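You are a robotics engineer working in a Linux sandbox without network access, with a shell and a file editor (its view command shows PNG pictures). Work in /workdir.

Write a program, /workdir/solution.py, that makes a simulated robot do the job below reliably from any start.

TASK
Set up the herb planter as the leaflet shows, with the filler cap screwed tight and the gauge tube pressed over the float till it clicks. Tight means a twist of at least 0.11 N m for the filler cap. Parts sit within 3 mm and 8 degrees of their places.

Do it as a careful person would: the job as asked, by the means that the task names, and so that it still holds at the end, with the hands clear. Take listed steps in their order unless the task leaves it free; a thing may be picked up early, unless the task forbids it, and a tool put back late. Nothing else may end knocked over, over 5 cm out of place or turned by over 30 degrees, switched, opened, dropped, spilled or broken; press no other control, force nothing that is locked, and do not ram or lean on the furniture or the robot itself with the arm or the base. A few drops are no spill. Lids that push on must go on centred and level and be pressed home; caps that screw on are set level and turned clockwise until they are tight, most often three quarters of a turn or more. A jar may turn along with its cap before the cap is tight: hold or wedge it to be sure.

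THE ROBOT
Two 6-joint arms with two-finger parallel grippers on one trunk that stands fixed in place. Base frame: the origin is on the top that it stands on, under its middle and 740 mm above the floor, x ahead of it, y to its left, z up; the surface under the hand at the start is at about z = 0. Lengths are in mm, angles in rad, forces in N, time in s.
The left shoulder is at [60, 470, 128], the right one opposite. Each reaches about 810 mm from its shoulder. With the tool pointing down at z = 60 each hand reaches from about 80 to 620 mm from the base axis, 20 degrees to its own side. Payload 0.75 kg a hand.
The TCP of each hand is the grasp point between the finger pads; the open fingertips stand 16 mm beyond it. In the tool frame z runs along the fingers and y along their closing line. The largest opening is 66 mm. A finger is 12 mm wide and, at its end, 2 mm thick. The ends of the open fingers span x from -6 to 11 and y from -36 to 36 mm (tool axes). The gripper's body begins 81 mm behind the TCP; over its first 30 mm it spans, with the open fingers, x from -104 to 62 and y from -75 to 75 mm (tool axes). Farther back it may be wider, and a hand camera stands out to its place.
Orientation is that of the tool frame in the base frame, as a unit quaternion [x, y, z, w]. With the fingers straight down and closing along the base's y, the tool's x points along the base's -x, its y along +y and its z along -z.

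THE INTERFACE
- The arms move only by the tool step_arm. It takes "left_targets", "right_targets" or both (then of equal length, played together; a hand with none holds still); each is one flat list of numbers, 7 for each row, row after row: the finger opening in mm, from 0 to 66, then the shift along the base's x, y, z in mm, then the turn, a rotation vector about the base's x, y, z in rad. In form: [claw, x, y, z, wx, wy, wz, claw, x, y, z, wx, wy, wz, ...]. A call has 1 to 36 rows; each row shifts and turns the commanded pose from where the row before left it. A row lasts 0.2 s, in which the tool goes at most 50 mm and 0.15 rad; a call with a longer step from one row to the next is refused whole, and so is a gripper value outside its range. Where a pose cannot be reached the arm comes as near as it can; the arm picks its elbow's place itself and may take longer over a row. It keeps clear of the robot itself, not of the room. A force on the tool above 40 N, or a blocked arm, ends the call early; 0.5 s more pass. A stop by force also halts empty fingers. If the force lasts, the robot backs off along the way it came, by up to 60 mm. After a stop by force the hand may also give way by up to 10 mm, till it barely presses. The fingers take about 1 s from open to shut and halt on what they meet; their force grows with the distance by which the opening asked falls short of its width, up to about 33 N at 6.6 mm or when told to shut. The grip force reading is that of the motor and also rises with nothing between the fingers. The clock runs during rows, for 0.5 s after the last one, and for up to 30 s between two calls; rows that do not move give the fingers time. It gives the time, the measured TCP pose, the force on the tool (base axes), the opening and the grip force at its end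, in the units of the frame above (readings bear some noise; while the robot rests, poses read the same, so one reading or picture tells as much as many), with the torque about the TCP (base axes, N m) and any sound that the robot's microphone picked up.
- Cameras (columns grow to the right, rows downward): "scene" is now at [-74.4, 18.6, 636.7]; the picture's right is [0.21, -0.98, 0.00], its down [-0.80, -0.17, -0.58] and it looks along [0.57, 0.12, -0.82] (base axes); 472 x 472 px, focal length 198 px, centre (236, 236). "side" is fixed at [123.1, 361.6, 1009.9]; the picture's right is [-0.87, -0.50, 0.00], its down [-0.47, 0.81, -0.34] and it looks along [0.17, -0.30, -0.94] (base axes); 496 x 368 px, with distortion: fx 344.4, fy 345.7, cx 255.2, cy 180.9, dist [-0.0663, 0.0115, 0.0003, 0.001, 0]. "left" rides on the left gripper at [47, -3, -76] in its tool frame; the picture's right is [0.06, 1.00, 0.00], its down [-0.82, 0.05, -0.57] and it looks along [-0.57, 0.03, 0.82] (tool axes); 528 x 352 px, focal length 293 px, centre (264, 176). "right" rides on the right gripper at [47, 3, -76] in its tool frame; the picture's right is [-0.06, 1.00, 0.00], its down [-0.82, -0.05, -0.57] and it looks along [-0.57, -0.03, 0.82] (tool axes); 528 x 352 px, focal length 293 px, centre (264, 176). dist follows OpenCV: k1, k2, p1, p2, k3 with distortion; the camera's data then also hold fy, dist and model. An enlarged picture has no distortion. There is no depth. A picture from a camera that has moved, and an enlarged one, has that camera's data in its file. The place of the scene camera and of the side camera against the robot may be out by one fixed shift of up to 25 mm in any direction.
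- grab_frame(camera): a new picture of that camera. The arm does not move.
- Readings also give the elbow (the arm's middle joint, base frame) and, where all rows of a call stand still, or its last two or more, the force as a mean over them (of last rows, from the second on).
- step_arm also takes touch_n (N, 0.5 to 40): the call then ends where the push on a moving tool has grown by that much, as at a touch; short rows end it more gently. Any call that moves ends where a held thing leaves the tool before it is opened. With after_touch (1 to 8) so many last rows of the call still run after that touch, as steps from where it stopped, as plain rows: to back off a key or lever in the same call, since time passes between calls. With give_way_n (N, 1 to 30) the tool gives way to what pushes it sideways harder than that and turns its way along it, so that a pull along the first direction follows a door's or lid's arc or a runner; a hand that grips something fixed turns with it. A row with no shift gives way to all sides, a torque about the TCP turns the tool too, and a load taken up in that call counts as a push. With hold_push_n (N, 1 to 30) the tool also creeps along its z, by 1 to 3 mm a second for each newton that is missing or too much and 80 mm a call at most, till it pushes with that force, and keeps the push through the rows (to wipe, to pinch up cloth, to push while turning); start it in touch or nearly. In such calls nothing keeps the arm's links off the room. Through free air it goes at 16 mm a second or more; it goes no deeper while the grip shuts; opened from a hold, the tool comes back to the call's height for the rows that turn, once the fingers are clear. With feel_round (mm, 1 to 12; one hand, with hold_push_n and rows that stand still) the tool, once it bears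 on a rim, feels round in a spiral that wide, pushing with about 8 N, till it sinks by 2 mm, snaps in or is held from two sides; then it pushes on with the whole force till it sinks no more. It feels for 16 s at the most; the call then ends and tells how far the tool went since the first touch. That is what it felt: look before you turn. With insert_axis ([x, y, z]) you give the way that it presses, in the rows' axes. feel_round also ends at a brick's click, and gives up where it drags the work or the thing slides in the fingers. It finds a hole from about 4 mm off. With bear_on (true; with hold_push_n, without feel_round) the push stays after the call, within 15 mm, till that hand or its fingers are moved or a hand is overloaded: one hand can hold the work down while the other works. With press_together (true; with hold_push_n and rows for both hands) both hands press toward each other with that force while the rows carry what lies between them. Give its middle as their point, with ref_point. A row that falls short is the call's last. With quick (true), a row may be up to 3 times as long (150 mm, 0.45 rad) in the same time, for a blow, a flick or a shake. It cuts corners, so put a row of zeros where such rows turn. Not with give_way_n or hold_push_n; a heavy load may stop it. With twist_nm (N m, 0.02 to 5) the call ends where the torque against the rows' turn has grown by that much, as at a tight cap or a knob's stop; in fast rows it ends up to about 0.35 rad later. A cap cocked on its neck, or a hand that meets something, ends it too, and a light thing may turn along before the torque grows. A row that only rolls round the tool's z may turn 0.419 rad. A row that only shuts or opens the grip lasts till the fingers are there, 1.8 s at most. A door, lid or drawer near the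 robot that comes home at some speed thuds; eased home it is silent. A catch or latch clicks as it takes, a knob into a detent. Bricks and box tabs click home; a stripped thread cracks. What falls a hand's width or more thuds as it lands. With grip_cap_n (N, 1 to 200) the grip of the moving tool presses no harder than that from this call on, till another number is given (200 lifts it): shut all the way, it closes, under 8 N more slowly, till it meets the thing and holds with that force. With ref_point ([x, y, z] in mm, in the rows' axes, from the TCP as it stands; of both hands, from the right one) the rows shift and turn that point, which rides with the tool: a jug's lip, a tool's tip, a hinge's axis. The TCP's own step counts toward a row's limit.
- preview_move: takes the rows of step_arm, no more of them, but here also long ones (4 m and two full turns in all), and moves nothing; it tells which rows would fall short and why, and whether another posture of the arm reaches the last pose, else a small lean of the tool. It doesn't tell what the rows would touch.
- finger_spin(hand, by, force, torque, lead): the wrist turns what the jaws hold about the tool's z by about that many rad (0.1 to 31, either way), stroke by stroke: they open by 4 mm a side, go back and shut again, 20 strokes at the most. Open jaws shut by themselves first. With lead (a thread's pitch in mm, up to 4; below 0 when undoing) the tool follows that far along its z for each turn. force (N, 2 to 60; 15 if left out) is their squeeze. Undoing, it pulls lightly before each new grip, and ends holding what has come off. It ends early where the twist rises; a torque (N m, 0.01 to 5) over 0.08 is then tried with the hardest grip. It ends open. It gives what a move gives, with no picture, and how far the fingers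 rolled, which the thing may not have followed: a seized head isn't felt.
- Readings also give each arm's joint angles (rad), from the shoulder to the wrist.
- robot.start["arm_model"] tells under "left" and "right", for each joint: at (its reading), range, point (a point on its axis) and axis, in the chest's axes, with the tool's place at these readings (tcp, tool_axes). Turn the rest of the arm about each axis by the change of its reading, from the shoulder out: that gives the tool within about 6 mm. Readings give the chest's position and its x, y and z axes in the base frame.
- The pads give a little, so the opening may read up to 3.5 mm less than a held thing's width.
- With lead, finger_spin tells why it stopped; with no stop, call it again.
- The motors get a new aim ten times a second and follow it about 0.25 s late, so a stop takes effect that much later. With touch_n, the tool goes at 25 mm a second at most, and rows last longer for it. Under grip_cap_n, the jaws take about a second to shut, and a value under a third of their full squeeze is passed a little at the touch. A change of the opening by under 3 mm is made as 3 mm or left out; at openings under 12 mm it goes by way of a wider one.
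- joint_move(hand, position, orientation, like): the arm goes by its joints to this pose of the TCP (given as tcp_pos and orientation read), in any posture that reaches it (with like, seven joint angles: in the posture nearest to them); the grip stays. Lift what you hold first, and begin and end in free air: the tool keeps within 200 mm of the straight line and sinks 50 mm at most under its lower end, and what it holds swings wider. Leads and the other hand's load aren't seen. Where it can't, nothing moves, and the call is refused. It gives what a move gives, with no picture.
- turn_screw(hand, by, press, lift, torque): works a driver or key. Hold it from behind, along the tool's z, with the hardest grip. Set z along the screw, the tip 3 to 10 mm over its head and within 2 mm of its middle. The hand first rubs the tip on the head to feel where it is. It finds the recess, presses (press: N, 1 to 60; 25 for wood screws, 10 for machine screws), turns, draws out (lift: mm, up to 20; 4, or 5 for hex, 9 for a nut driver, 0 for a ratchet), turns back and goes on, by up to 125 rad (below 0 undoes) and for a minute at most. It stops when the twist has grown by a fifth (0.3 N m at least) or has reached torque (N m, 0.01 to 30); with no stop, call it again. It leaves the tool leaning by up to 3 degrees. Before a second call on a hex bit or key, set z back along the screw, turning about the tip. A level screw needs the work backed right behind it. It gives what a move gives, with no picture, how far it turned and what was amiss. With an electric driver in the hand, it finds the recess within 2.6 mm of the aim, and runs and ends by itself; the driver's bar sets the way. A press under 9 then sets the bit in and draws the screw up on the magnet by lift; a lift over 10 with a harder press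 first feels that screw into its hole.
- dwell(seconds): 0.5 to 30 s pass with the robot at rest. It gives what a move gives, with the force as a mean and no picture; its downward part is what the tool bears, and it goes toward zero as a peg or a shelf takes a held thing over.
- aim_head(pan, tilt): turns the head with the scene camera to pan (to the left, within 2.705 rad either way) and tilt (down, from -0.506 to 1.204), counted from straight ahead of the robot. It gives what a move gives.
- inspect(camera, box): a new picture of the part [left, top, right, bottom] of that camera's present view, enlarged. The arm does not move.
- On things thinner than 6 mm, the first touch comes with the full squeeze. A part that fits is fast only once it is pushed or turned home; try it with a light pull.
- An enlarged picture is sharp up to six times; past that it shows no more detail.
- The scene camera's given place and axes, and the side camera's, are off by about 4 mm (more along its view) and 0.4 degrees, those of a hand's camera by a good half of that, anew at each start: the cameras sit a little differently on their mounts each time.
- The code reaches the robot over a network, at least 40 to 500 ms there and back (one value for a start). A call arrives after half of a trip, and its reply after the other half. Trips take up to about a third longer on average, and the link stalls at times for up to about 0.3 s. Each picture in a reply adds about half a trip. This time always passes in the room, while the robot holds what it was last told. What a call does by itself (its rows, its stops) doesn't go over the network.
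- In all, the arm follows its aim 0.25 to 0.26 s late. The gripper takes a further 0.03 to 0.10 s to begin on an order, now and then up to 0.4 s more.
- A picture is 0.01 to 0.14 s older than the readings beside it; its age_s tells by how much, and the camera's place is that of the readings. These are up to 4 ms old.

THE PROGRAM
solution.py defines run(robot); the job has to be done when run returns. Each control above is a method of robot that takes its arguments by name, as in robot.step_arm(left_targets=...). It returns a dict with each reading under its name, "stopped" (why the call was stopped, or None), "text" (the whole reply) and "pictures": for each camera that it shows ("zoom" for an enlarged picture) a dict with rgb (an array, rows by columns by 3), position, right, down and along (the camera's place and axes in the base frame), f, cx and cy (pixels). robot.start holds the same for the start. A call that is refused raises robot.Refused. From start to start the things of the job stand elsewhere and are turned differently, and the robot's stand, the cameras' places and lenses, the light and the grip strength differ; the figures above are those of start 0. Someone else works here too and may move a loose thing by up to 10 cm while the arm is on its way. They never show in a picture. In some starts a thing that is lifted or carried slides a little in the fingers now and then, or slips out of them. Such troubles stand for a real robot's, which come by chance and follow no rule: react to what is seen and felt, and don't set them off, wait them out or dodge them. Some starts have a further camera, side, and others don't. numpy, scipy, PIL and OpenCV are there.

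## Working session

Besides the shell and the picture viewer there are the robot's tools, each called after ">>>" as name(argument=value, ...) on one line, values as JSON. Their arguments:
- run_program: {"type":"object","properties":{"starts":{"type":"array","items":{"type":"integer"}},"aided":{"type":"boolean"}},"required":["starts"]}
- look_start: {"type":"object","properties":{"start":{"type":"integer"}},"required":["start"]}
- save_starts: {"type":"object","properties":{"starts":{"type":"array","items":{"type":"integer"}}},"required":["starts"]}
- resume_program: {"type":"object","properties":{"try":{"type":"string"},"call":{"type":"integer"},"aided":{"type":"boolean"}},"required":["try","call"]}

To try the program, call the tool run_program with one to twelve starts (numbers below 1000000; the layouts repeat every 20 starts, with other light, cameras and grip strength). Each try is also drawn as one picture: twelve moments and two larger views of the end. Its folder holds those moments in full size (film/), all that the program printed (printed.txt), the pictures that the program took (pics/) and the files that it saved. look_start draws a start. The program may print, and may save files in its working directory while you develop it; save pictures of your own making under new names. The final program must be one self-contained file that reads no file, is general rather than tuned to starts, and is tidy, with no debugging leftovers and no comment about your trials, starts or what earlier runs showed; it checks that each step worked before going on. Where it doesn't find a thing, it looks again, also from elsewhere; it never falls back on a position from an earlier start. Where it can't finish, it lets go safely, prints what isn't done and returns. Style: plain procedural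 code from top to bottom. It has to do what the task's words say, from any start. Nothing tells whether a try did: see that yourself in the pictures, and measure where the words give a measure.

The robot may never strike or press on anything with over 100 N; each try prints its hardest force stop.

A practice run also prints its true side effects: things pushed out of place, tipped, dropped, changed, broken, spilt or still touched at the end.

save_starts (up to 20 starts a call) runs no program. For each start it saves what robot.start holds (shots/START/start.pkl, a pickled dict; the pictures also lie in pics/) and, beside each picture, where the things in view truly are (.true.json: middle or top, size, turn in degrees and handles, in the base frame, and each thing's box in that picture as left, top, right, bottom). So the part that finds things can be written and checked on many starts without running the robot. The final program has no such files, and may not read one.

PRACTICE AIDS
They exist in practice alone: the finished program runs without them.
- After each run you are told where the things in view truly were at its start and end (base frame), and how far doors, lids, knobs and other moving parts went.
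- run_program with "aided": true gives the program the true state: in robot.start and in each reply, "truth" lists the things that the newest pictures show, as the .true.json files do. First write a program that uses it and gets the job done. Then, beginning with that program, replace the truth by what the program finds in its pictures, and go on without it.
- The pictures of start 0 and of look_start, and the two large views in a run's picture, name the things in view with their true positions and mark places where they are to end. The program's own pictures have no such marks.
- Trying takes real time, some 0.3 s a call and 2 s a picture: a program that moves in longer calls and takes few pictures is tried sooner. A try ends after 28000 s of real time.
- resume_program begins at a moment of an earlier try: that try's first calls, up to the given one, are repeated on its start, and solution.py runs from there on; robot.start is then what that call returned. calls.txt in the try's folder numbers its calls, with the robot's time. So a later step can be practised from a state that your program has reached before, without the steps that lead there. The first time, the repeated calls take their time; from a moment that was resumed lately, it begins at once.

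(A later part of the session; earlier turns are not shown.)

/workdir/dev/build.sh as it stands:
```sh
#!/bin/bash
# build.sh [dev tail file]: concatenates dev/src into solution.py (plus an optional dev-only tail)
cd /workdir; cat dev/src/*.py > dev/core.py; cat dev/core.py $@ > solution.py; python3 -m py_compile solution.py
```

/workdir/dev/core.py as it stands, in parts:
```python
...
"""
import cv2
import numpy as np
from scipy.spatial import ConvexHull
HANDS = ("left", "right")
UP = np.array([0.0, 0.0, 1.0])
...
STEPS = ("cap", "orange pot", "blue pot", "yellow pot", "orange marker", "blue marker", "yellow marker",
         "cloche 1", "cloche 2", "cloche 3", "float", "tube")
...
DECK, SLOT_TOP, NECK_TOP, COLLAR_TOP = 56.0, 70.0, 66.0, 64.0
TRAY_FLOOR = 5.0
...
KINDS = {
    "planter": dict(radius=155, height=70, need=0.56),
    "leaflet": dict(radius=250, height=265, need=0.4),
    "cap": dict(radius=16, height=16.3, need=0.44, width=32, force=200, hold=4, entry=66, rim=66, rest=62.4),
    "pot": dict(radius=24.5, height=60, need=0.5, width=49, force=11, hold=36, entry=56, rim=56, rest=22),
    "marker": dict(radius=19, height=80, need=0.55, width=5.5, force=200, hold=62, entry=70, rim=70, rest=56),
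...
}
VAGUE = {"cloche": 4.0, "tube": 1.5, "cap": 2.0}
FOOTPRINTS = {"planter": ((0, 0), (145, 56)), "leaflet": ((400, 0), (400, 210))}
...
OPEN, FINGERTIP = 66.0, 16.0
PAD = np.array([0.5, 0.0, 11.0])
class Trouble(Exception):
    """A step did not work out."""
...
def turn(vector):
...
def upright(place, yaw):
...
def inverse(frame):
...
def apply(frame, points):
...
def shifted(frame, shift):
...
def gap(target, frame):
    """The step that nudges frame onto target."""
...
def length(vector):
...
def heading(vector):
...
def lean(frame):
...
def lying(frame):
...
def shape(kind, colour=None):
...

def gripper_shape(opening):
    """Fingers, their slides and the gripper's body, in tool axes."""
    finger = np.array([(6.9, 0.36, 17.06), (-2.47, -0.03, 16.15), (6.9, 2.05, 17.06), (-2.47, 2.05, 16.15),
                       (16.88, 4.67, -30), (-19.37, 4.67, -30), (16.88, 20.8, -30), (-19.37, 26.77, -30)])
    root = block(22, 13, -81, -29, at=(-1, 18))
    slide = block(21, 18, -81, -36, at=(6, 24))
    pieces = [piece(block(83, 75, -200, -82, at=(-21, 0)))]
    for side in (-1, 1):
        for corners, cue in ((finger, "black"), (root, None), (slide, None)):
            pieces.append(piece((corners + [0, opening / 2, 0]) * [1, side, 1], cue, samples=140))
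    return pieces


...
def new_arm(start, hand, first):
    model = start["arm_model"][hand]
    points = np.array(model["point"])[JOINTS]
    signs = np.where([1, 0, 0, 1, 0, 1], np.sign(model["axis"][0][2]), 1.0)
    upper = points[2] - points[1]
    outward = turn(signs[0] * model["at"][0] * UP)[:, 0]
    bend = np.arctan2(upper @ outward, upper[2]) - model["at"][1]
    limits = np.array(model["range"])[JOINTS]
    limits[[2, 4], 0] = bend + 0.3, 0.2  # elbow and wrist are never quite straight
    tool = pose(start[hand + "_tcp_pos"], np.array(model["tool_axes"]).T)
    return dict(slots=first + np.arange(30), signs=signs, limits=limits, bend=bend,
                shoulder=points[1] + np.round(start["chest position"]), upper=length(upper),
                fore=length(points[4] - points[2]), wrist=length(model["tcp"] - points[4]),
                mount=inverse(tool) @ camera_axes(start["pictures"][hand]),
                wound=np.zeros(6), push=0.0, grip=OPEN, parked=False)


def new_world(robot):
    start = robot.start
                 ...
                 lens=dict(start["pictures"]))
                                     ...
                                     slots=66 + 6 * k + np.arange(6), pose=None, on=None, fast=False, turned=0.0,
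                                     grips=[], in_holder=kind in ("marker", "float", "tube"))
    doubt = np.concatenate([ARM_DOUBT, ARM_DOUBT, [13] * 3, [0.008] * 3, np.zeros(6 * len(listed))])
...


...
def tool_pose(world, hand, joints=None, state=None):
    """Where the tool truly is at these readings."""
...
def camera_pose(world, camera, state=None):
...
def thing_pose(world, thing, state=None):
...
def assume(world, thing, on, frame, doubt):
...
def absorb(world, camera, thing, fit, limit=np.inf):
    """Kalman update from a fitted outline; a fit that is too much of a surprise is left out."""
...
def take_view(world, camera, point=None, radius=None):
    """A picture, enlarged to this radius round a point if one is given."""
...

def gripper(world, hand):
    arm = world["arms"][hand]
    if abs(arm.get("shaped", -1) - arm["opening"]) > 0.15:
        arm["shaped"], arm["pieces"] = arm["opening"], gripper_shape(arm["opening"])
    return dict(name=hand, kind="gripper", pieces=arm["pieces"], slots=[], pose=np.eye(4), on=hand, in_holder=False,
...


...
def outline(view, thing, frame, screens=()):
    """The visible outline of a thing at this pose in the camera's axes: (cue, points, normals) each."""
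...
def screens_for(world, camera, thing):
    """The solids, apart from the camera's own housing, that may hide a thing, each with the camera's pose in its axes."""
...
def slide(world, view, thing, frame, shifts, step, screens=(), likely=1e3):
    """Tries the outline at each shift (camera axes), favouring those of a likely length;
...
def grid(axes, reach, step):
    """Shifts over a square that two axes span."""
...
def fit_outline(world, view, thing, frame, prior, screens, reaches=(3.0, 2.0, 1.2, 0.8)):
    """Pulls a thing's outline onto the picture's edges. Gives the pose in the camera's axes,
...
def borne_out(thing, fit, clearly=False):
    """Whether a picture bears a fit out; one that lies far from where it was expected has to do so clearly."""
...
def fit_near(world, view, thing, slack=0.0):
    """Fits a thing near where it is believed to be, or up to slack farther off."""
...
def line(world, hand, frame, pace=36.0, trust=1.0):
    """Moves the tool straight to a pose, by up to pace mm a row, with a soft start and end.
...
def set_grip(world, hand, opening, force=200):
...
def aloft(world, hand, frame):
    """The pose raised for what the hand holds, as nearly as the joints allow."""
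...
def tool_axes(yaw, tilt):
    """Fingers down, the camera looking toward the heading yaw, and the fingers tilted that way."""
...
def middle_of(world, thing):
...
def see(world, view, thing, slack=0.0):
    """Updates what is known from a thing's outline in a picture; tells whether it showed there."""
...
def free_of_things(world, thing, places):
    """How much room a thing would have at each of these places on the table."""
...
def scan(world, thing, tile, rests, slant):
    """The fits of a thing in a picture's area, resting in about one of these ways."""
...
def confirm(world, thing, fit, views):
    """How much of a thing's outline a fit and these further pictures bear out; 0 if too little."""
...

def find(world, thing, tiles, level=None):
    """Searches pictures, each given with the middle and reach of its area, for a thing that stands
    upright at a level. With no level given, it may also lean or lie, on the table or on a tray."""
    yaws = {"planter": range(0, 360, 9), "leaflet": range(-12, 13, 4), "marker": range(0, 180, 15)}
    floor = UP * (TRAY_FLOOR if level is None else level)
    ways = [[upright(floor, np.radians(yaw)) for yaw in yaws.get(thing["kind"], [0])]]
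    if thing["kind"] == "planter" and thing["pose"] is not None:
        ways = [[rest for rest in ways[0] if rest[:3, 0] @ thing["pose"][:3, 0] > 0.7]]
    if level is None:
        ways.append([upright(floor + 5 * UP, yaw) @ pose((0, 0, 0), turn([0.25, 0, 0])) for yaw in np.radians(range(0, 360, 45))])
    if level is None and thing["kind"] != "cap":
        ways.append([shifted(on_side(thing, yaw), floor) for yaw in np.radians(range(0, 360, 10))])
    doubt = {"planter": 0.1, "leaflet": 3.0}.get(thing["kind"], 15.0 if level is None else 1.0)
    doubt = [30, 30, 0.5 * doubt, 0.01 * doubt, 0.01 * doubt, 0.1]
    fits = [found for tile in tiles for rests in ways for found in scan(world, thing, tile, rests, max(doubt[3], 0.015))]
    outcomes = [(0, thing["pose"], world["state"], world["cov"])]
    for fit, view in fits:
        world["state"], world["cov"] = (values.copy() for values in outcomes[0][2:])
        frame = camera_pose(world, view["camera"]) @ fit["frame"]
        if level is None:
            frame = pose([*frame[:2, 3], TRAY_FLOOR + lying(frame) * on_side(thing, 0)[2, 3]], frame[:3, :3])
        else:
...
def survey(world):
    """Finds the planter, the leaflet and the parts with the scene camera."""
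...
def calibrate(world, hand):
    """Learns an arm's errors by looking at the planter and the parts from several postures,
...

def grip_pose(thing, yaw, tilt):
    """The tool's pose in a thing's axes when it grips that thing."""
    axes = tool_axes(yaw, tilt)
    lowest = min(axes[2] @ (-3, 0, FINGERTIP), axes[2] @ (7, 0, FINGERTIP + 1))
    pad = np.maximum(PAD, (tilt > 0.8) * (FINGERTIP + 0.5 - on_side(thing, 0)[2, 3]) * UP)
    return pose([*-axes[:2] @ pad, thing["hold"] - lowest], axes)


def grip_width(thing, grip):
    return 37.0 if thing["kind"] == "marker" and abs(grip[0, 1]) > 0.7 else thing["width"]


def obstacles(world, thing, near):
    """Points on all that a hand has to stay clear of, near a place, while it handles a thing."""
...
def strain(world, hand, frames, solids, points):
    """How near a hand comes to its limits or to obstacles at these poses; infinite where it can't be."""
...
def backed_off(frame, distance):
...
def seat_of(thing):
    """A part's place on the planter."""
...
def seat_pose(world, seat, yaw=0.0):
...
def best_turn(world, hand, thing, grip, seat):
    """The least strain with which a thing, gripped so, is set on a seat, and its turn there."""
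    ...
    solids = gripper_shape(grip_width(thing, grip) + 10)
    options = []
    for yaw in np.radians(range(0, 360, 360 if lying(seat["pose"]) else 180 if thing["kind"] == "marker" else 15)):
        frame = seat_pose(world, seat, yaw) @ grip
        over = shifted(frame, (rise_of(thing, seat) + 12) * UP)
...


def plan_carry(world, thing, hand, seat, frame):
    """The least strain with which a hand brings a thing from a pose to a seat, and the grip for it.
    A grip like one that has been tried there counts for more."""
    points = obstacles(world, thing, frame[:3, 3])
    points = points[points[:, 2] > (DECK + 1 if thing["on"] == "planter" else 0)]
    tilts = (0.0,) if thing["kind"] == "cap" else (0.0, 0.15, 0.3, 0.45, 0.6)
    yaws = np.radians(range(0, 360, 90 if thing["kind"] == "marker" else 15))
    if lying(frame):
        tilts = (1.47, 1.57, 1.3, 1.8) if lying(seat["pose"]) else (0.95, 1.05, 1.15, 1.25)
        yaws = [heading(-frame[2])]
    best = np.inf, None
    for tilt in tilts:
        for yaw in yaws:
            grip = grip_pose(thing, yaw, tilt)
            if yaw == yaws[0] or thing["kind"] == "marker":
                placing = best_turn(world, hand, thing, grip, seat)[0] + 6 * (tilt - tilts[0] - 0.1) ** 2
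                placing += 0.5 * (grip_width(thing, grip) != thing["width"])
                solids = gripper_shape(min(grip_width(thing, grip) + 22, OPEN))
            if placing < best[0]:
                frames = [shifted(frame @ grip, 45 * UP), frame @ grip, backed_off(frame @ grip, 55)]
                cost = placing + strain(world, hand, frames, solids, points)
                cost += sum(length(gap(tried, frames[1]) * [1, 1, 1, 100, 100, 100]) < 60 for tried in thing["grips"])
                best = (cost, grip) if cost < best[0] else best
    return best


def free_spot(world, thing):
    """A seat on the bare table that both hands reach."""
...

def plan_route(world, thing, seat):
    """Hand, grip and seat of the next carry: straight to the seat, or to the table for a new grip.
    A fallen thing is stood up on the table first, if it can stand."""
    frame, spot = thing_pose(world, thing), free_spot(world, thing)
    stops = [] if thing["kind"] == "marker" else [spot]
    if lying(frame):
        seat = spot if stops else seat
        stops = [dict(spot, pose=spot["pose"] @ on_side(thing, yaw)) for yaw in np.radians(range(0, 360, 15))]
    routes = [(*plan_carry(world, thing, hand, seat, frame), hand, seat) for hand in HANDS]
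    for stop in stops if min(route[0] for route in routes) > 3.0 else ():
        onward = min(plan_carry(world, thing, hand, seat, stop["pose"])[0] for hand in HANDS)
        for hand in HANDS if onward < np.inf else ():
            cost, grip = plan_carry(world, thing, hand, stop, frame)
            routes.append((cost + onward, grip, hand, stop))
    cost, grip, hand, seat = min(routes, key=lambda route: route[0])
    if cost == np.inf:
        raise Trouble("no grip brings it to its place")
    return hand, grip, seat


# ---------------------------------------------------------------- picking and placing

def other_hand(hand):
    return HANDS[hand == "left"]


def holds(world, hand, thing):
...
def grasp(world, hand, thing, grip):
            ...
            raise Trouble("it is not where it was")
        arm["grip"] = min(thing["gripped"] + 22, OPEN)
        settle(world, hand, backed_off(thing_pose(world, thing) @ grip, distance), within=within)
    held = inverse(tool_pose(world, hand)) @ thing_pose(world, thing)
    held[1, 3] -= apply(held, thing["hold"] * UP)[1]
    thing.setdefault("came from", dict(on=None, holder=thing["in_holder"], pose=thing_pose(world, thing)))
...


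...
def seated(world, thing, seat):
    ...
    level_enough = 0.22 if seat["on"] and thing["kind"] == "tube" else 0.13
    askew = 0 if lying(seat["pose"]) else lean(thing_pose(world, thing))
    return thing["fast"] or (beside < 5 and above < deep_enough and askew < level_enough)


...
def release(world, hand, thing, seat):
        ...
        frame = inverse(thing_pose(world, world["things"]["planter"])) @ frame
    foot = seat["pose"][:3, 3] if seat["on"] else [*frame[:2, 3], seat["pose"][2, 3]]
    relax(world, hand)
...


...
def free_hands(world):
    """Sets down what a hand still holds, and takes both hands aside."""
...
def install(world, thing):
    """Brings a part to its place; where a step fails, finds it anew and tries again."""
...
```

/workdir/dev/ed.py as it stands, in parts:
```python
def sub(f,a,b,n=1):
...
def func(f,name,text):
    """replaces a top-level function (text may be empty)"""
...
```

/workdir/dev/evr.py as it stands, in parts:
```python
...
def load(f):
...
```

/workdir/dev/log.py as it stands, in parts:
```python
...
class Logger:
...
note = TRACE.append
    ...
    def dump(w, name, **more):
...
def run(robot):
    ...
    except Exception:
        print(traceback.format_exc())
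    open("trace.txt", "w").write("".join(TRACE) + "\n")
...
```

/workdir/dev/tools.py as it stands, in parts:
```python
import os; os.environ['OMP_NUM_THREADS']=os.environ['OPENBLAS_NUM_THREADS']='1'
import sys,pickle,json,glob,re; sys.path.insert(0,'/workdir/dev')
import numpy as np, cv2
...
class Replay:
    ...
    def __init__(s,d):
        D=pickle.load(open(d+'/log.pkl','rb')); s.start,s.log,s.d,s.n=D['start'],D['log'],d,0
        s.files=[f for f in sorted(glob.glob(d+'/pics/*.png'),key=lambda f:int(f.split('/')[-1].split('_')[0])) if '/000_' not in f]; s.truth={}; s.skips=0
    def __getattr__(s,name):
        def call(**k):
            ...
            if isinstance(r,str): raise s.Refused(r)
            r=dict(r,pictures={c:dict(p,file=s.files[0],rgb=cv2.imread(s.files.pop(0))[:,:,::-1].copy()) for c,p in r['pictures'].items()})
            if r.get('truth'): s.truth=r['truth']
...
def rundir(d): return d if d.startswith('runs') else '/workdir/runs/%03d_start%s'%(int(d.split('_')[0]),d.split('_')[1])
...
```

View /tmp/m.png

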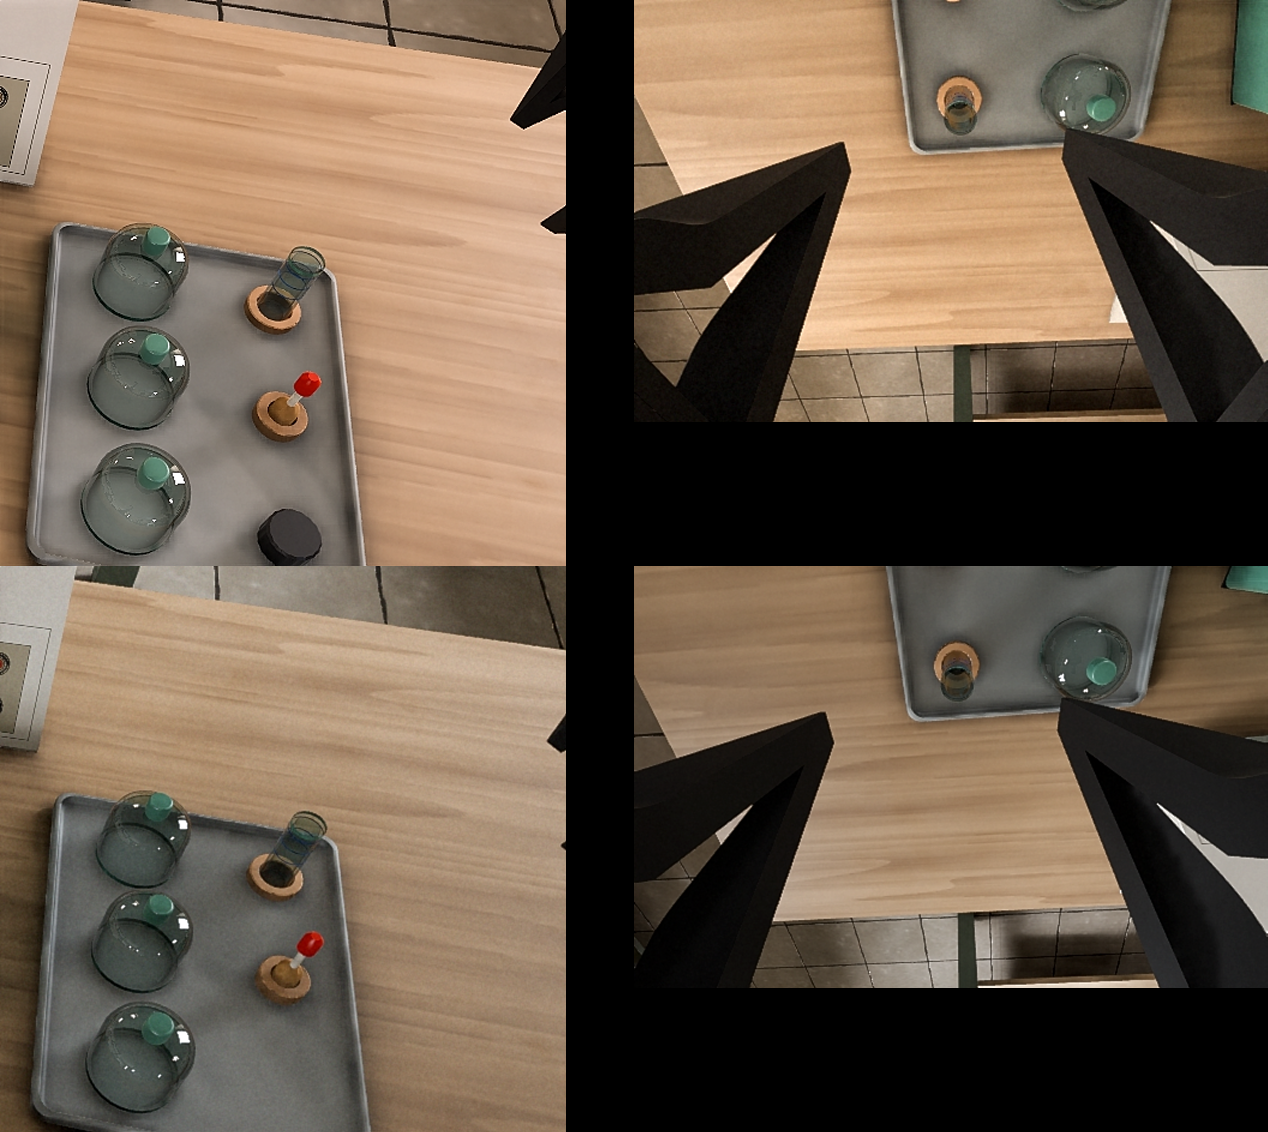

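```bash
cd /workdir && for d in runs/01[3-9]_* runs/021_* runs/02[34]_*; do p=$(grep -v "^$" $d/printed.txt 2>/dev/null | cut -c1-70 | sed 's/stopped in row [0-9]* //' | uniq | head -4 | tr '\n' ';'); [ -n "$p" ] && echo "${d#runs/0}: $p"; done | cut -c1-230; grep -n "not in the fingers" -B8 -A14 runs/023_start161/trace.txt | cut -c1-170
```

```text
13_start14: cap: it is not where it was; trying again;Not done: cap, orange pot, blue pot, yellow pot, orange marker, blue m;
13_start18: cloche 1: it is not where it was; trying again;cloche 2: it has shifted in the fingers; trying again;cloche 2: it is not where it was; trying again;cloche 2: it has shifted in the fingers; trying again;
13_start3: blue pot: (left hand): the held thing left the tool; ;cloche 2: it is not where it was; trying again;cloche 3: it has shifted in the fingers; trying again;
14_start0: cap: it does not go down into its place; trying again;
14_start1: orange marker: it did not stay where it was set; trying again;orange marker: it is not where it was; trying again;Not done: orange marker, blue marker, yellow marker, cloche 1, cloche ;
14_start16: cloche 2: it is not where it was; trying again;
14_start17: cloche 1: it is not where it was; trying again;cloche 2: (left hand): the held thing left the tool; ;
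14_start5: cap: it is not where it was; trying again;tube: (left hand): the held thing left the tool; the ;tube: it is not where it was; trying again;Not done: tube (it does not get into its place);
14_start6: orange pot: it is not where it was; trying again;
14_start7: Not done: cloche 2, cloche 3, float, tube (it does not get into its pl;
14_start9: cloche 1: it is not where it was; trying again;
15_start9: {} [390.6, -29.0, 123.2] [-0.467, 0.869, 0.062, 0.148] [-5.0, -4.6, 3.;{'hold_push_n': 8, 'give_way_n': 1, 'insert_axis': [0, 0, -1]} [391.6,;{'hold_push_n': 14, 'give_way_n': 1, 'insert_axis': [0, 0, -1]} [391.7;{'hold
16_start9: 0 dq [0. 0. 0. 0. 0. 0.] dx [0. 0. 0.] F [-4.2, -4.8, 4.1] tau [ 0.3 -;[-0.  2.  7. -0. -9.  0.] dq [0. 0. 0. 0. 0. 0.] dx [0. 0. 0.] F [-4.7;[ -0.   4.  14.  -0. -18.   0.] dq [ 0.  1.  0.  0. -8.  0.] dx [0.7 1;[ -0. 
17_start9: redo cloche 1;
18_start107: tube: (right hand): the held thing left the tool; the;
18_start108: the cap does not get into its place;Not done: cap, orange pot, blue pot, yellow pot, orange marker, blue m;
18_start112: cap: it is not where it was;cap: (right hand): the force on the tool passed its l;the cap does not get into its place;Not done: cap, orange pot, blue pot, yellow pot, orange marker, blue m;
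18_start113: blue pot: it is not where it was;cloche 2: it is not where it was;tube: it is not where it was;tube: the tube is not to be seen;
18_start115: yellow pot: it is not where it was;
18_start118: yellow marker: it is not where it was;
19_start106: cloche 1: (right hand): the held thing left the tool;;
19_start109: cloche 2: it is not where it was;
19_start113: cloche 1: it is not where it was;tube: it does not go down into its place;tube: it did not stay where it was set;tube: the tube is not to be seen;
19_start114: cloche 3: it is not where it was;
19_start116: cloche 3: it is not where it was;
19_start120: cloche 3: it is not where it was;
21_start123: cloche 3: it is not where it was;
21_start125: cloche 1: it is not where it was;
21_start131: cloche 1: it is not where it was;
21_start135: cap: (left hand): the held thing left the tool; the c;float: it is not where it was;float: the float is not to be seen;float: it is not where it was;
21_start138: cloche 1: (left hand): the held thing left the tool; ;cloche 1: it is not where it was;cloche 1: the cloche 1 is not to be seen;cloche 1: it is not where it was;
23_start161: float: it is not in the fingers;
23_start162: yellow pot: (left hand): the held thing left the tool;yellow pot: no grip brings it to its place;the yellow pot does not get into its place;Not done: yellow pot, orange marker, blue marker, yellow marker, cloch;
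23_start163: cloche 3: it is not where it was;
23_start164: cloche 2: it is not where it was;
23_start167: cloche 1: it is not where it was;
23_start171: cap: it is not where it was;cap: no grip brings it to its place;cap: it is not where it was;the cap does not get into its place;
24_start162: cap: it is not where it was;
24_start171: cap: it is not where it was;the cap does not get into its place;Not done: cap, orange pot, blue pot, yellow pot, orange marker, blue m;
24_start175: cloche 1: it is not where it was;
24_start179: cloche 2: it is not where it was;
24_start181: cap: it sits askew in the fingers;
412-625 r: pl 0.91 s16 4.3 | float 0.45 s14 0.5 z59.7 l0.8 at(1.2 0.3) err(1 -2 -1) t3 |
413-625 == float right OUT beside 1.2 above 15.7 lean 0.8
414-626 s: pl 0.95 s0 0.0 |
415-627 s: pl 0.95 s3 0.0 | NO float  0.0 |
416-628 l: pl 0.93 s1 0.0 |
417-629 l: pl 0.89 s3 0.0 | float 0.84 s13 0.6 z59.9 l2.4 at(1.7 0.1) err(2 -2 -1) t3 |
418-629 == float right OUT beside 1.7 above 15.9 lean 2.4
419-631 !! feel  
420:631 >> float: it is not in the fingers
421-635 ## search float
422-636 s: pl 0.90 s1 0.1 |
423-637 s: pl 0.85 s4 0.1 | float 0.82 s15 6.2 z46.8 l18.8 at(-0.1 5.5) err(6 -2 -5) t21 |
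424-638 l: pl 0.88 s1 0.0 | float 0.72 s15 6.8 z52.0 l18.6 at(0.2 1.0) err(2 -1 -0) t21 |
425-639 r: pl 0.66 s11 1.6 | float 0.91 s11 0.8 z52.1 l19.4 at(-0.5 0.7) err(2 -1 -0) t21 |
426-639 == float planter OUT beside 0.9 above 8.1 lean 19.4
427-639 ## grasp right float
428-642 r: float 0.88 s8 1.2 z52.1 l19.9 at(-0.9 0.7) err(1 -1 -0) t21 |
429-644 r: float 0.77 s6 0.5 z52.1 l20.2 at(-1.0 0.6) err(1 -1 -0) t21 |
430-646 r: float 0.74 s6 0.7 z52.1 l20.3 at(-1.1 0.6) err(1 -1 -0) t21 |
431-647 == float right OUT beside 2.8 above 8.3 lean 20.4
432-649 r: float 0.80 s1 0.8 z79.2 l20.1 at(-2.3 0.5) err(2 -1 -0) t20 |
433-649 ## place right float planter
434-652 s: pl 0.97 s2 0.0 |
```

```bash
cd /workdir && cat > dev/a.py <<'EOF'
from tools import *
for d in sorted(glob.glob('runs/0[12][13489]_*')):
    if not os.path.exists(d+'/trace.txt'): continue
    tr=open(d+'/trace.txt').read().split('\n'); L=None
    for i,l in enumerate(tr):
        m=re.match(r'(\d+) >> (.*): it is not where',l)
        if m:
            if L is None: D=pickle.load(open(d+'/log.pkl','rb')); L=D['log']
            n=int(m[1]); kind=m[2].split()[-1] if 'cloche' not in m[2] else 'cloche'
            g=max(int(x.split()[0]) for x in tr[:i] if '## grasp' in x)
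            def at(a,b): return {tuple(np.round(x['centre']).astype(int).tolist()) for _,_,r in L[a:b] if not isinstance(r,str) and r['pictures'] for x in r.get('truth') or [] if x['name'].endswith(kind)}
            A,B=at(0,g),at(g,n+14); new=[b for b in B if all(length(np.subtract(a,b))>4 for a in A)]
            print(d[6:],m[1],m[2],'MOVED' if new else 'same',new[:1],tr[i-1][:70]); break
EOF
python3 dev/a.py
```

```text
18_start112 40 cap same [] 40 r: NO cap 0.51 s-1 0.0 |
18_start113 192 blue pot MOVED [(359, 322, 35)] 192 l:
18_start115 212 yellow pot MOVED [(359, 361, 35)] 212 l:
18_start118 333 yellow marker same [] 333 l: NO yellowM 0.53 s-1 0.0 |
19_start109 438 cloche 2 MOVED [(211, 44, 32)] 438 l:
19_start113 365 cloche 1 MOVED [(354, -275, 37)] 365 r:
19_start114 514 cloche 3 MOVED [(109, -67, 32)] 514 l:
19_start116 515 cloche 3 MOVED [(393, -185, 37)] 515 r:
19_start120 495 cloche 3 MOVED [(95, -25, 32)] 495 l:
21_start123 491 cloche 3 MOVED [(356, -194, 37)] 491 r:
21_start125 395 cloche 1 MOVED [(440, -180, 37)] 395 r:
21_start131 388 cloche 1 MOVED [(232, -210, 37)] 388 l:
21_start135 629 float same [] 629 l: NO float 0.50 s-1 0.0 |
21_start138 445 cloche 1 same [] 445 l: NO cloche 1 0.28 s-1 0.0 |
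23_start163 461 cloche 3 MOVED [(282, -156, 37)] 461 r:
23_start164 471 cloche 2 MOVED [(115, -10, 32)] 471 l:
23_start167 392 cloche 1 MOVED [(434, -178, 37)] 392 r: NO cloche 1 0.12 s-1 0.0 |
23_start171 40 cap MOVED [(257, -200, 13)] 40 r:
24_start162 72 cap MOVED [(178, -81, 8)] 72 l:
24_start171 40 cap same [] 40 r:
24_start175 368 cloche 1 MOVED [(280, -239, 37)] 368 r:
24_start179 426 cloche 2 MOVED [(276, -21, 32)] 426 l:
```

```bash
cd /workdir && cat > dev/a.py <<'EOF'
from tools import *
for n in '13_3 14_17 18_107 19_106 21_135 21_138 23_162'.split():
    L=pickle.load(open(rundir(n)+'/log.pkl','rb'))['log']
    for i,(name,k,r) in enumerate(L):
        if not isinstance(r,str) and 'left the tool' in str(r['stopped']):
            h='left' if 'left hand' in r['stopped'] else 'right'
            A={(x['name'],*np.round(x['centre']).astype(int).tolist()) for _,_,q in L[:i] if not isinstance(q,str) for x in q.get('truth') or []}
            B={(x['name'],*np.round(x['centre']).astype(int).tolist(),x.get('tilt')) for _,_,q in L[i+1:i+16] if not isinstance(q,str) and q['pictures'] for x in q.get('truth') or []}
            print(n,i+1,'hand at',np.round(r[h+'_tcp_pos']),'came to rest:',[b for b in B if all(a[0]!=b[0] or length(np.subtract(a[1:],b[1:4]))>3 for a in A)][:1])
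EOF
python3 dev/a.py
```

```text
13_3 150 hand at [279. 346.  91.] came to rest: []
14_17 438 hand at [174.   9.  94.] came to rest: [('small cloche', 165, 4, 32, 0)]
18_107 613 hand at [184.  -5.  76.] came to rest: [('gauge tube', 175, 4, 33, 0)]
19_106 366 hand at [177.  -4.  88.] came to rest: [('small cloche', 171, -2, 32, 0)]
21_135 76 hand at [185.   0. 123.] came to rest: []
21_138 401 hand at [180.  -1. 100.] came to rest: [('small cloche', 159, -1, 32, 0)]
21_138 421 hand at [163.  -2. 232.] came to rest: [('small cloche', 124, 71, 27, 132)]
23_162 239 hand at [346. 196. 169.] came to rest: [('yellow chives pot', 333, 254, 23, 78)]
```

```bash
cd /workdir && cat > dev/a.py <<'EOF'
from tools import *
import collections
T=collections.defaultdict(list)
for d in sorted(glob.glob('runs/022_*')):
    L=pickle.load(open(d+'/log.pkl','rb'))['log']
    for m in re.finditer(r'(\d+) >> DROP (.*) (\d+)',open(d+'/trace.txt').read()):
        i=int(m[1]); n=m[2]; kind=n.split()[-1] if 'cloche' not in n else 'cloche'
        X=[x for _,_,q in L[i+3:i+16] if not isinstance(q,str) and q['pictures'] for x in q.get('truth') or [] if x['name'].endswith(kind) and (kind in('cloche','float','tube') or n.split()[0] in x['name'])]
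        if X: x=max(X,key=lambda x:x.get('tilt') or 0); T[kind].append((x.get('tilt'),int(x['centre'][2])))
for k in T: print(k,sorted(T[k]))
EOF
python3 dev/a.py; cat dev/lie.py
```

```text
pot [(78, 28), (78, 28), (78, 28), (78, 28), (78, 28), (78, 28)]
marker [(0, 45), (0, 45), (0, 45), (0, 45), (0, 45), (0, 45), (1, 45), (1, 45), (6, 45), (6, 45), (6, 45), (6, 45), (6, 45), (90, 3), (90, 8), (90, 8), (90, 8), (90, 8), (101, 15), (104, 13), (106, 14)]
cloche [(8, 41), (9, 41), (10, 41), (90, 29), (132, 32), (132, 32)]
float [(0, 35), (0, 35), (0, 35), (0, 35), (0, 35), (98, 21), (109, 19)]
tube [(90, 11), (90, 16), (90, 16), (101, 22), (101, 22), (108, 20), (112, 22)]
"""lie.py: how often a lying part has a route"""
from tools import *
from multiprocessing import Pool
def one(f):
    w,V,T=pickle.load(open(f,'rb')); out=[]; rng=np.random.default_rng(len(f)+int(f.split('_')[-1][:-4]))
    for n,t in w['things'].items(): t.update(KINDS[t['kind']],pieces=shape(t['kind'],n.split()[0]),grips=[])
    for n in STEPS:
        t=w['things'][n]; P=thing_pose(w,t)[:3,3]
        if n!='cap':
            for base in (P,) if t['kind']=='marker' else (P,free_spot(w,t)['pose'][:3,3]):
                for _ in range(50):
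                    F=upright(base+[*rng.normal(size=2)*25,0],0)@on_side(t,rng.uniform(0,6.28))
                    if free_of_things(w,t,apply(F,[[0,0,0],[0,0,30],[0,0,60]])).min()>t['radius']*.7: break
                assume(w,t,None,F,np.zeros(6))
                try: h,g,s=plan_route(w,t,seat_of(t)); ok=np.pi-lean(g)
                except Trouble: ok=0
                why=''
                if not ok:
                    s=seat_of(t) if t['kind']=='marker' else free_spot(w,t)
                    sp=free_spot(w,t); S=[dict(sp,pose=sp['pose']@on_side(t,y)) for y in np.radians(range(0,360,15))]
                    why='%s on%d to%d k%d'%(f[5:-4],sum(any(plan_carry(w,t,h,s,x['pose'])[0]<np.inf for h in HANDS) for x in S),sum(any(plan_carry(w,t,h,x,F)[0]<np.inf for h in HANDS) for x in S),any(strain(w,h,[F@grip_pose(t,-np.pi/2,1.57)],gripper_shape(50),np.zeros((0,3)))<np.inf for h in HANDS))
                out.append((t['kind'],base is P,ok,f[5:-4],why))
        assume(w,t,'planter',seat_of(t)['pose'],np.zeros(6))
    return out
if __name__=='__main__':
    R=sum(Pool(2).map(one,sorted(glob.glob('ds/f_*.pkl'))),[])
    for k in ('pot','marker','cloche','float','tube'):
        for b in (True,False):
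            r=[x for x in R if x[0]==k and x[1]==b]
            if r: print(k,'tray' if b else 'spot',len(r),'ok %.2f'%np.mean([x[2]>0 for x in r]),'tilt',np.median([x[2] for x in r if x[2]]).round(2),[x[4] for x in r if not x[2]][:5])
```

```bash
cd /workdir && cat dev/ed.py && cat > /tmp/e.py <<'EOF'
import sys; sys.path.insert(0,'/workdir/dev')
from ed import *
sub(1,'''VAGUE = {''','''# The slants at which a fallen part comes to lie, where that is not just on its side.
FALLS = {"cap": (), "pot": (1.36,), "cloche": (1.57, 2.3)}
VAGUE = {''')
sub(1,'''import cv2
''','''from functools import lru_cache

import cv2
''')
sub(2,'''def gripper_shape(opening):''','''def tipped(thing, yaw, slant):
    """The pose of a thing that is tipped so far and touches the table, with its middle over the origin."""
    axes = turn(yaw * UP) @ turn([slant, 0, 0])
    lowest = min((part["corners"] @ axes[2]).min(initial=0) for part in thing["pieces"])
    return pose([*-axes[:2, 2] * thing["height"] / 2, -lowest], axes)


@lru_cache(maxsize=32)
def gripper_shape(opening):''')
sub(3,'''                                     grips=[], in_holder=''','''                                     grips=[], falls=FALLS.get(kind, (1.57,)), in_holder=''')
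func(4,'gripper','''def gripper(world, hand):
    return dict(name=hand, kind="gripper", pieces=gripper_shape(world["arms"][hand]["opening"]), slots=[],
                pose=np.eye(4), on=hand, in_holder=False, radius=40.0, height=0.0, need=0.8)
''')
func(6,'scan','''def scan(world, thing, tile, level, slant):
    """The best fits of a thing that rests in a picture's area, at about this level and slant."""
    view, middle, reach = tile
    eye = camera_pose(world, view["camera"])
    yaws = {"planter": range(0, 360, 9), "leaflet": range(-12, 13, 4), "marker": range(0, 180, 15)}
    yaws = range(0, 360, 10 if slant > 1 else 45) if slant else yaws.get(thing["kind"], [0])
    rests = [tipped(thing, yaw, slant) for yaw in np.radians(yaws)]
    if thing["kind"] == "planter" and thing["pose"] is not None:
        rests = [rest for rest in rests if rest[:3, 0] @ thing["pose"][:3, 0] > 0.7]
    step = 8.0 if thing["kind"] in FOOTPRINTS else 2.0
    cell = grid(np.eye(3)[:2], 25 * step, step)
    tried = []
    for place in grid(np.eye(3)[:2], reach + 25 * step, 50 * step) + [*middle[:2], level]:
        shifts = cell[(free_of_things(world, thing, place + cell) > 3) & (np.abs((place + cell)[:, :2] - middle[:2]) < reach).all(1)]
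        for rest in rests if len(shifts) else ():
            tried += slide(world, view, thing, inverse(eye) @ shifted(rest, place), shifts @ eye[:3, :3], step)
    axes = np.kron(np.eye(2), eye[:3, :3])
    prior = axes.T @ np.diag([3 * step, 3 * step, 8, *[0.15 if slant else 0.015] * 2, 0.2]) ** 2 @ axes
    screens = screens_for(world, view["camera"], thing)
    reaches = (2.0 * step, 2.0 * step, 1.5 * step, step, 0.6 * step, 1.5, 0.8)
    fits = [fit_outline(world, view, thing, frame, prior, screens, reaches)
            for score, frame in sorted(tried, key=lambda pair: -pair[0])[:8] if score > 0.1]
    fits = sorted((fit for fit in fits if borne_out(thing, fit)), key=lambda fit: -fit["count"] * fit["support"])
    apart = [fit for fit in fits if length(gap(fit["frame"], fits[0]["frame"])[:3]) > 5 * step]
    return [(fit, view, slant) for fit in fits[:1] + apart[:1]]
''')
func(6,'on_side','')
func(6,'confirm','''def confirm(world, thing, fit, cameras):
    """How much of a thing's outline a fit and close-ups from further cameras bear out; 0 if too little."""
    good, shown = fit["count"], fit["count"] / fit["support"]
    for camera in cameras:
        view = take_view(world, camera, middle_of(world, thing), 70)
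        frame = inverse(camera_pose(world, camera)) @ thing_pose(world, thing)
        shown += sum(len(points) for _, points, _ in outline(view, thing, frame, screens_for(world, camera, thing)))
        fit = fit_near(world, view, thing)
        if fit and (not borne_out(thing, fit) or absorb(world, camera, thing, fit, 60)):
            good += fit["count"]
    return good ** 2 / shown * (good / shown > thing["need"] + 0.09 * ("hold" in thing))
''')
func(6,'find','''def find(world, thing, tiles, level=None):
    """Searches pictures, each given with the middle and reach of its area, for a thing that stands
    upright at a level. With no level given, it may also lean or lie, on the table or on a tray."""
    slants, vague = (0,), {"planter": 0.1, "leaflet": 3.0}.get(thing["kind"], 1.0)
    if level is None:
        slants, vague, level = (0, 0.2, *thing["falls"]), 4.0, TRAY_FLOOR / 2
    fits = [found for slant in slants for tile in tiles for found in scan(world, thing, tile, level, slant)]
    outcomes = [(0, thing["pose"], world["state"], world["cov"])]
    for fit, view, slant in fits:
        world["state"], world["cov"] = (values.copy() for values in outcomes[0][2:])
        frame = camera_pose(world, view["camera"]) @ fit["frame"]
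        rest = tipped(thing, heading(frame[:3, 0]), slant)
        frame = pose([*frame[:2, 3], level + rest[2, 3]], (frame if slant else rest)[:3, :3])
        doubt = 15.0 if slant else vague
        assume(world, thing, None, frame, [30, 30, 0.5 * doubt, 0.01 * doubt, 0.01 * doubt, 0.1])
        if see(world, view, thing) if thing["kind"] == "planter" else absorb(world, view["camera"], thing, fit):
            score = confirm(world, thing, fit, {other["camera"] for other, _, _ in tiles} - {view["camera"]})
            outcomes.append((score * (0.8 if slant else 1), frame, world["state"], world["cov"]))
    score, thing["pose"], world["state"], world["cov"] = max(outcomes, key=lambda outcome: outcome[0])
    return score > 0
''')
func(7,'grip_pose','''def grip_pose(thing, yaw, tilt):
    """The tool's pose in a thing's axes when it grips that thing. From the side, the fingertips
    stay short of what the thing lies on, and a cloche is taken by its dome."""
    axes, across = tool_axes(yaw, tilt), tilt > 0.7
    lowest = min(axes[2] @ (-3, 0, FINGERTIP), axes[2] @ (7, 0, FINGERTIP + 1))
    pad = np.maximum(PAD, across * (FINGERTIP + 0.5 - tipped(thing, 0, np.pi / 2)[2, 3]) * UP)
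    hold = 24 if across and thing["kind"] == "cloche" else thing["hold"]
    return pose([*-axes[:2] @ pad, hold - lowest], axes)
''')
func(7,'grip_width','''def grip_width(thing, grip):
    broadside = {"marker": abs(grip[0, 1]) > 0.7, "cloche": apply(grip, PAD)[2] < 42}
    return 2 * thing["radius"] - 1.5 if broadside.get(thing["kind"]) else thing["width"]
''')
sub(7,'''    options = []
    for yaw in np.radians(range(0, 360, 360 if lying(seat["pose"]) else 180 if thing["kind"] == "marker" else 15)):
''','''    yaws = np.radians(range(0, 360, 180 if thing["kind"] == "marker" else 15))
    options = []
    for yaw in yaws if lean(seat["pose"]) < 0.3 else [-heading(grip[:3, 1])]:
''')
func(7,'plan_carry','''def plan_carry(world, thing, hand, seat, frame):
    """The least strain with which a hand brings a thing from a pose to a seat, and the grip for it.
    A grip like one that has been tried there counts for more."""
    points = obstacles(world, thing, frame[:3, 3])
    points = points[points[:, 2] > (DECK + 1 if thing["on"] == "planter" else 0)]
    tilts = (0.0,) if thing["kind"] == "cap" and seat["on"] else (0.0, 0.15, 0.3, 0.45, 0.6)
    yaws = np.radians(range(0, 360, 90 if thing["kind"] == "marker" else 15))
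    if lying(frame):
        tilts = lean(frame) - np.array((0.1, 0, 0.27, -0.23, 0.5, -0.5) if lying(seat["pose"]) else (0.62, 0.75, 0.5, 0.35))
        yaws = heading(-frame[2]) + np.unique(np.arange(-2, 3) * max(tipped(thing, 0, np.pi / 2)[2, 3] - 8, 0) / 65)
    best = np.inf, None
    for tilt in tilts:
        for yaw in yaws:
            grip = grip_pose(thing, yaw, tilt)
            if yaw == yaws[0] or thing["kind"] == "marker":
                placing = best_turn(world, hand, thing, grip, seat)[0] + 6 * (tilt - tilts[0] - 0.1) ** 2
                placing += 0.5 * (grip_width(thing, grip) != thing["width"])
                solids = gripper_shape(min(grip_width(thing, grip) + thing["leeway"], OPEN))
            if placing < best[0]:
                frames = [shifted(frame @ grip, 45 * UP), frame @ grip, backed_off(frame @ grip, 55)]
                cost = placing + strain(world, hand, frames, solids, points) + 2 * abs(frames[1][2, 1])
                cost += sum(length(gap(tried, frames[1]) * [1, 1, 1, 100, 100, 100]) < 60 for tried in thing["grips"])
                best = (cost, grip) if cost < best[0] else best
    return best
''')
func(7,'plan_route','''def plan_route(world, thing, seat):
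    """Hand, grip and seat of the next carry: straight to the seat, or to the table for a new grip.
    A fallen thing that can stand is stood up on the table first; an overturned cloche is set
    on its rim and rights itself. In a tight spot the fingers open less."""
    frame, spot = thing_pose(world, thing), free_spot(world, thing)

    def all_round(slant):
        return [dict(spot, pose=spot["pose"] @ tipped(thing, yaw, slant)) for yaw in np.radians(range(0, 360, 15))]

    seats, stops = [seat], [] if thing["kind"] == "marker" else [spot]
    if lying(frame):
        slant = min(thing["falls"], key=lambda fall: abs(fall - lean(frame)), default=0)
        seats, stops = all_round(0.45) if slant > 2 else stops or seats, all_round(slant)
    for leeway in (22, 10):
        thing["leeway"] = leeway
        routes = [(*plan_carry(world, thing, hand, seat, frame), hand, seat) for hand in HANDS for seat in seats]
        for stop in stops if min(route[0] for route in routes) > 3.0 else ():
            cost, grip, hand = min(((*plan_carry(world, thing, hand, stop, frame), hand) for hand in HANDS), key=lambda way: way[0])
            if cost < np.inf:
                cost += min(plan_carry(world, thing, taker, seat, stop["pose"])[0] for taker in HANDS for seat in seats)
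                routes.append((cost, grip, hand, stop))
        cost, grip, hand, goal = min(routes, key=lambda route: route[0])
        if cost < np.inf:
            return hand, grip, goal
    raise Trouble("no grip brings it to its place")
''')
sub(8,'''min(thing["gripped"] + 22, OPEN)''','''min(thing["gripped"] + thing["leeway"], OPEN)''')
sub(8,'''    askew = 0 if lying(seat["pose"]) else lean(thing_pose(world, thing))''','''    askew = abs(lean(thing_pose(world, thing)) - lean(seat["pose"]))''')
sub(8,'''[*frame[:2, 3], seat["pose"][2, 3]]''','''[*frame[:2, 3], TRAY_FLOOR * seat["holder"]]''')
sub(8,'''    held[1, 3] -= apply(held, thing["hold"] * UP)[1]''','''    held[1, 3] -= apply(held, apply(grip, PAD) * UP)[1]''')
EOF
python3 /tmp/e.py && dev/build.sh dev/log.py && grep -n "on_side" dev/core.py
cat > dev/lie.py <<'EOF'
"""lie.py lie|move [N]: how often a fallen or moved part has a route"""
from tools import *
from multiprocessing import Pool
import time
def one(f):
    w,V,T=pickle.load(open(f,'rb')); out=[]; rng=np.random.default_rng(len(f)+int(f.split('_')[-1][:-4]))
    for n,t in w['things'].items(): t.update(KINDS[t['kind']],pieces=shape(t['kind'],n.split()[0]),grips=[],falls=FALLS.get(t['kind'],(1.57,)))
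    for a in w['arms'].values(): a['limits'][[2,4],0]=a['bend']+.3,.2
    for n in STEPS:
        t=w['things'][n]; P=thing_pose(w,t)[:3,3]; S=free_spot(w,t)['pose'][:3,3]; G=seat_pose(w,seat_of(t))[:3,3]*[1,1,0]
        lie=sys.argv[1]=='lie'
        for where in (['tray','path']+['spot']*(t['kind'] not in('pot','marker')))*(n!='cap') if lie else ['tray','tray']*(not t['in_holder'])+['spot']*(t['kind'] not in('pot','marker')):
            for _ in range(500):
                base={'tray':P,'spot':S,'path':G+rng.uniform()*((P if t['kind'] in('pot','marker') else S)-G)}[where]
                if lie:
                    F=upright(base+[*rng.normal(size=2)*35,0],0)@tipped(t,rng.uniform(0,6.28),t['falls'][-1])
                    if free_of_things(w,t,apply(F,[[0,0,8],[0,0,30],[0,0,45]])).min()>t['radius']*.9: break
                else:
                    a=rng.uniform(0,6.28); F=upright(base+rng.uniform(30,100)*np.array([np.cos(a),np.sin(a),0]),0)
                    if free_of_things(w,t,F[None,:3,3]).min()>t['radius']+10: break
            assume(w,t,None,F,np.zeros(6)); t0=time.time()
            try: h,g,s=plan_route(w,t,seat_of(t)); ok=t['leeway']
            except Trouble: ok=0; pickle.dump((dict(w,lens=None),n),open('/tmp/no_%s_%s_%s_%s.pkl'%(sys.argv[1],f[5:-4],n.replace(' ',''),where),'wb'))
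            out.append((t['kind'],where,ok,f[5:-4],F[:2,3].round(),time.time()-t0))
        assume(w,t,'planter',seat_of(t)['pose'],np.zeros(6))
    return out
if __name__=='__main__':
    for f in glob.glob('/tmp/no_%s*'%sys.argv[1]): os.remove(f)
    R=sum(Pool(2).map(one,sorted(glob.glob('ds/f_*.pkl'))[:int((sys.argv[2:] or [99])[0])],1),[])
    for k in ('cap','pot','marker','cloche','float','tube'):
        for b in ('tray','path','spot'):
            r=[x for x in R if x[0]==k and x[1]==b]
            if r: print(k,b,len(r),'ok %.2f wide %.2f'%(np.mean([x[2]>0 for x in r]),np.mean([x[2]>20 for x in r])),'t %.0f'%max(x[5] for x in r),*['%s%s'%x[3:5] for x in r if not x[2]][:5])
EOF
time python3 dev/lie.py move
```

```text
def sub(f,a,b,n=1):
    import glob; p=glob.glob('/workdir/dev/src/%02d_*.py'%f)[0]; s=open(p).read(); assert s.count(a)>=1,(f,a); open(p,'w').write(s.replace(a,b) if n==0 else s.replace(a,b,n))
def func(f,name,text):
    """replaces a top-level function (text may be empty)"""
    import glob,re; p=glob.glob('/workdir/dev/src/%02d_*.py'%f)[0]; s=open(p).read()
    a=s.index('def %s('%name); m=re.search(r'\n\n\n(?=\S|\Z)|\n\Z',s[a:]); b=a+m.end()
    open(p,'w').write(s[:a]+(text.strip('\n')+m.group() if text else '')+s[b:])
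cap tray 52 ok 1.00 wide 1.00 t 1
cap spot 26 ok 1.00 wide 1.00 t 1
pot tray 156 ok 1.00 wide 1.00 t 1
cloche tray 156 ok 1.00 wide 1.00 t 3
cloche spot 78 ok 1.00 wide 1.00 t 2
float spot 26 ok 1.00 wide 1.00 t 1
tube spot 26 ok 1.00 wide 1.00 t 1
real	3m37.128s
user	6m59.401s
sys	0m0.294s
```

```bash
cd /workdir && time python3 dev/lie.py lie 14
```

```text
Still running in the background as job /tmp/bash_jobs.1000/9b178ff6eb67 (pid 2857).
```

```bash
cat /tmp/bash_jobs.1000/9b178ff6eb67/std*
```

```text
real	27m20.139s
user	52m29.967s
sys	0m0.590s
pot tray 42 ok 0.95 wide 0.93 t 13 13_3[364. 369.] 14_1[358. 327.]
pot path 42 ok 0.95 wide 0.95 t 12 14_0[371. 261.] 14_1[441. 307.]
marker tray 42 ok 0.88 wide 0.88 t 3 14_1[344. 405.] 14_17[410. 437.] 14_5[564. 447.] 14_5[397. 434.] 14_9[506. 426.]
marker path 42 ok 0.86 wide 0.86 t 3 13_18[423. 160.] 13_3[399. 328.] 14_1[476. 305.] 14_17[381. 303.] 14_4[349. 259.]
cloche tray 42 ok 1.00 wide 1.00 t 23
cloche path 42 ok 1.00 wide 1.00 t 23
cloche spot 42 ok 1.00 wide 1.00 t 24
float tray 14 ok 0.93 wide 0.93 t 11 14_5[ 416. -199.]
float path 14 ok 0.79 wide 0.79 t 10 13_18[219. -39.] 14_0[230. 175.] 14_4[106. 103.]
float spot 14 ok 1.00 wide 1.00 t 10
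tube tray 14 ok 0.93 wide 0.93 t 4 14_1[ 477. -214.]
tube path 14 ok 0.86 wide 0.79 t 14 14_4[145.  11.] 14_5[339.  28.]
tube spot 14 ok 1.00 wide 1.00 t 15
```

```bash
cd /workdir && cat > dev/t7.py <<'EOF'

# ---- dev only: lets parts fall, to practise picking them up again
def job(robot):
    import random
    say = print; globals()["print"] = lambda *a: note("\n%d >> %s" % (len(robot.log), " ".join(map(str, a))))
    world = new_world(robot); survey(world)
    for hand in HANDS: calibrate(world, hand)
    rng = random.Random(int(robot.start["pictures"]["scene"]["rgb"].sum())); oplace = place; dropped = set()
    def place2(world, hand, thing, seat):
        if thing["name"] in dropped: return oplace(world, hand, thing, seat)
        dropped.add(thing["name"]); P = thing_pose(world, thing)[:3, 3]
        for _ in range(20):
            d = rng.uniform(0, 1) * (seat_pose(world, seat)[:3, 3] - P) * [1, 1, 0]
            if free_of_things(world, thing, (P + d)[None])[0] > 45: break
        else: d = 0 * d
        line(world, hand, aloft(world, hand, tool_pose(world, hand)))
        f = shifted(tool_pose(world, hand), d); line(world, hand, aloft(world, hand, f))
        if thing["kind"] in ("pot", "cloche"):
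            line(world, hand, aloft(world, hand, f @ pose((0, 0, 0), turn([0, -0.6, 0]))))
        line(world, hand, shifted(tool_pose(world, hand), -25 * UP))
        set_grip(world, hand, OPEN); note("\n%d >> DROP %s" % (len(robot.log), thing["name"])); raise Trouble("dropped")
    globals()["place"] = place2
    for name in ("orange pot", "blue pot", "blue marker", "cloche 1", "cloche 2", "float", "tube"):
        try: install(world, world["things"][name])
        except Trouble as t:
            say("GIVE UP", name)
            try: free_hands(world)
            except Trouble as t:
                for hand in HANDS: set_grip(world, hand, OPEN)
                free_hands(world)
    free_hands(world)
EOF
python3 - <<'EOF'
s=open('/workdir/dev/log.py').read()
s=s.replace("        print(traceback.format_exc())","        __import__('builtins').print(traceback.format_exc()[-700:])")
open('/workdir/dev/log.py','w').write(s)
EOF
dev/build.sh dev/log.py dev/t7.py
```

```text
(no output)
```

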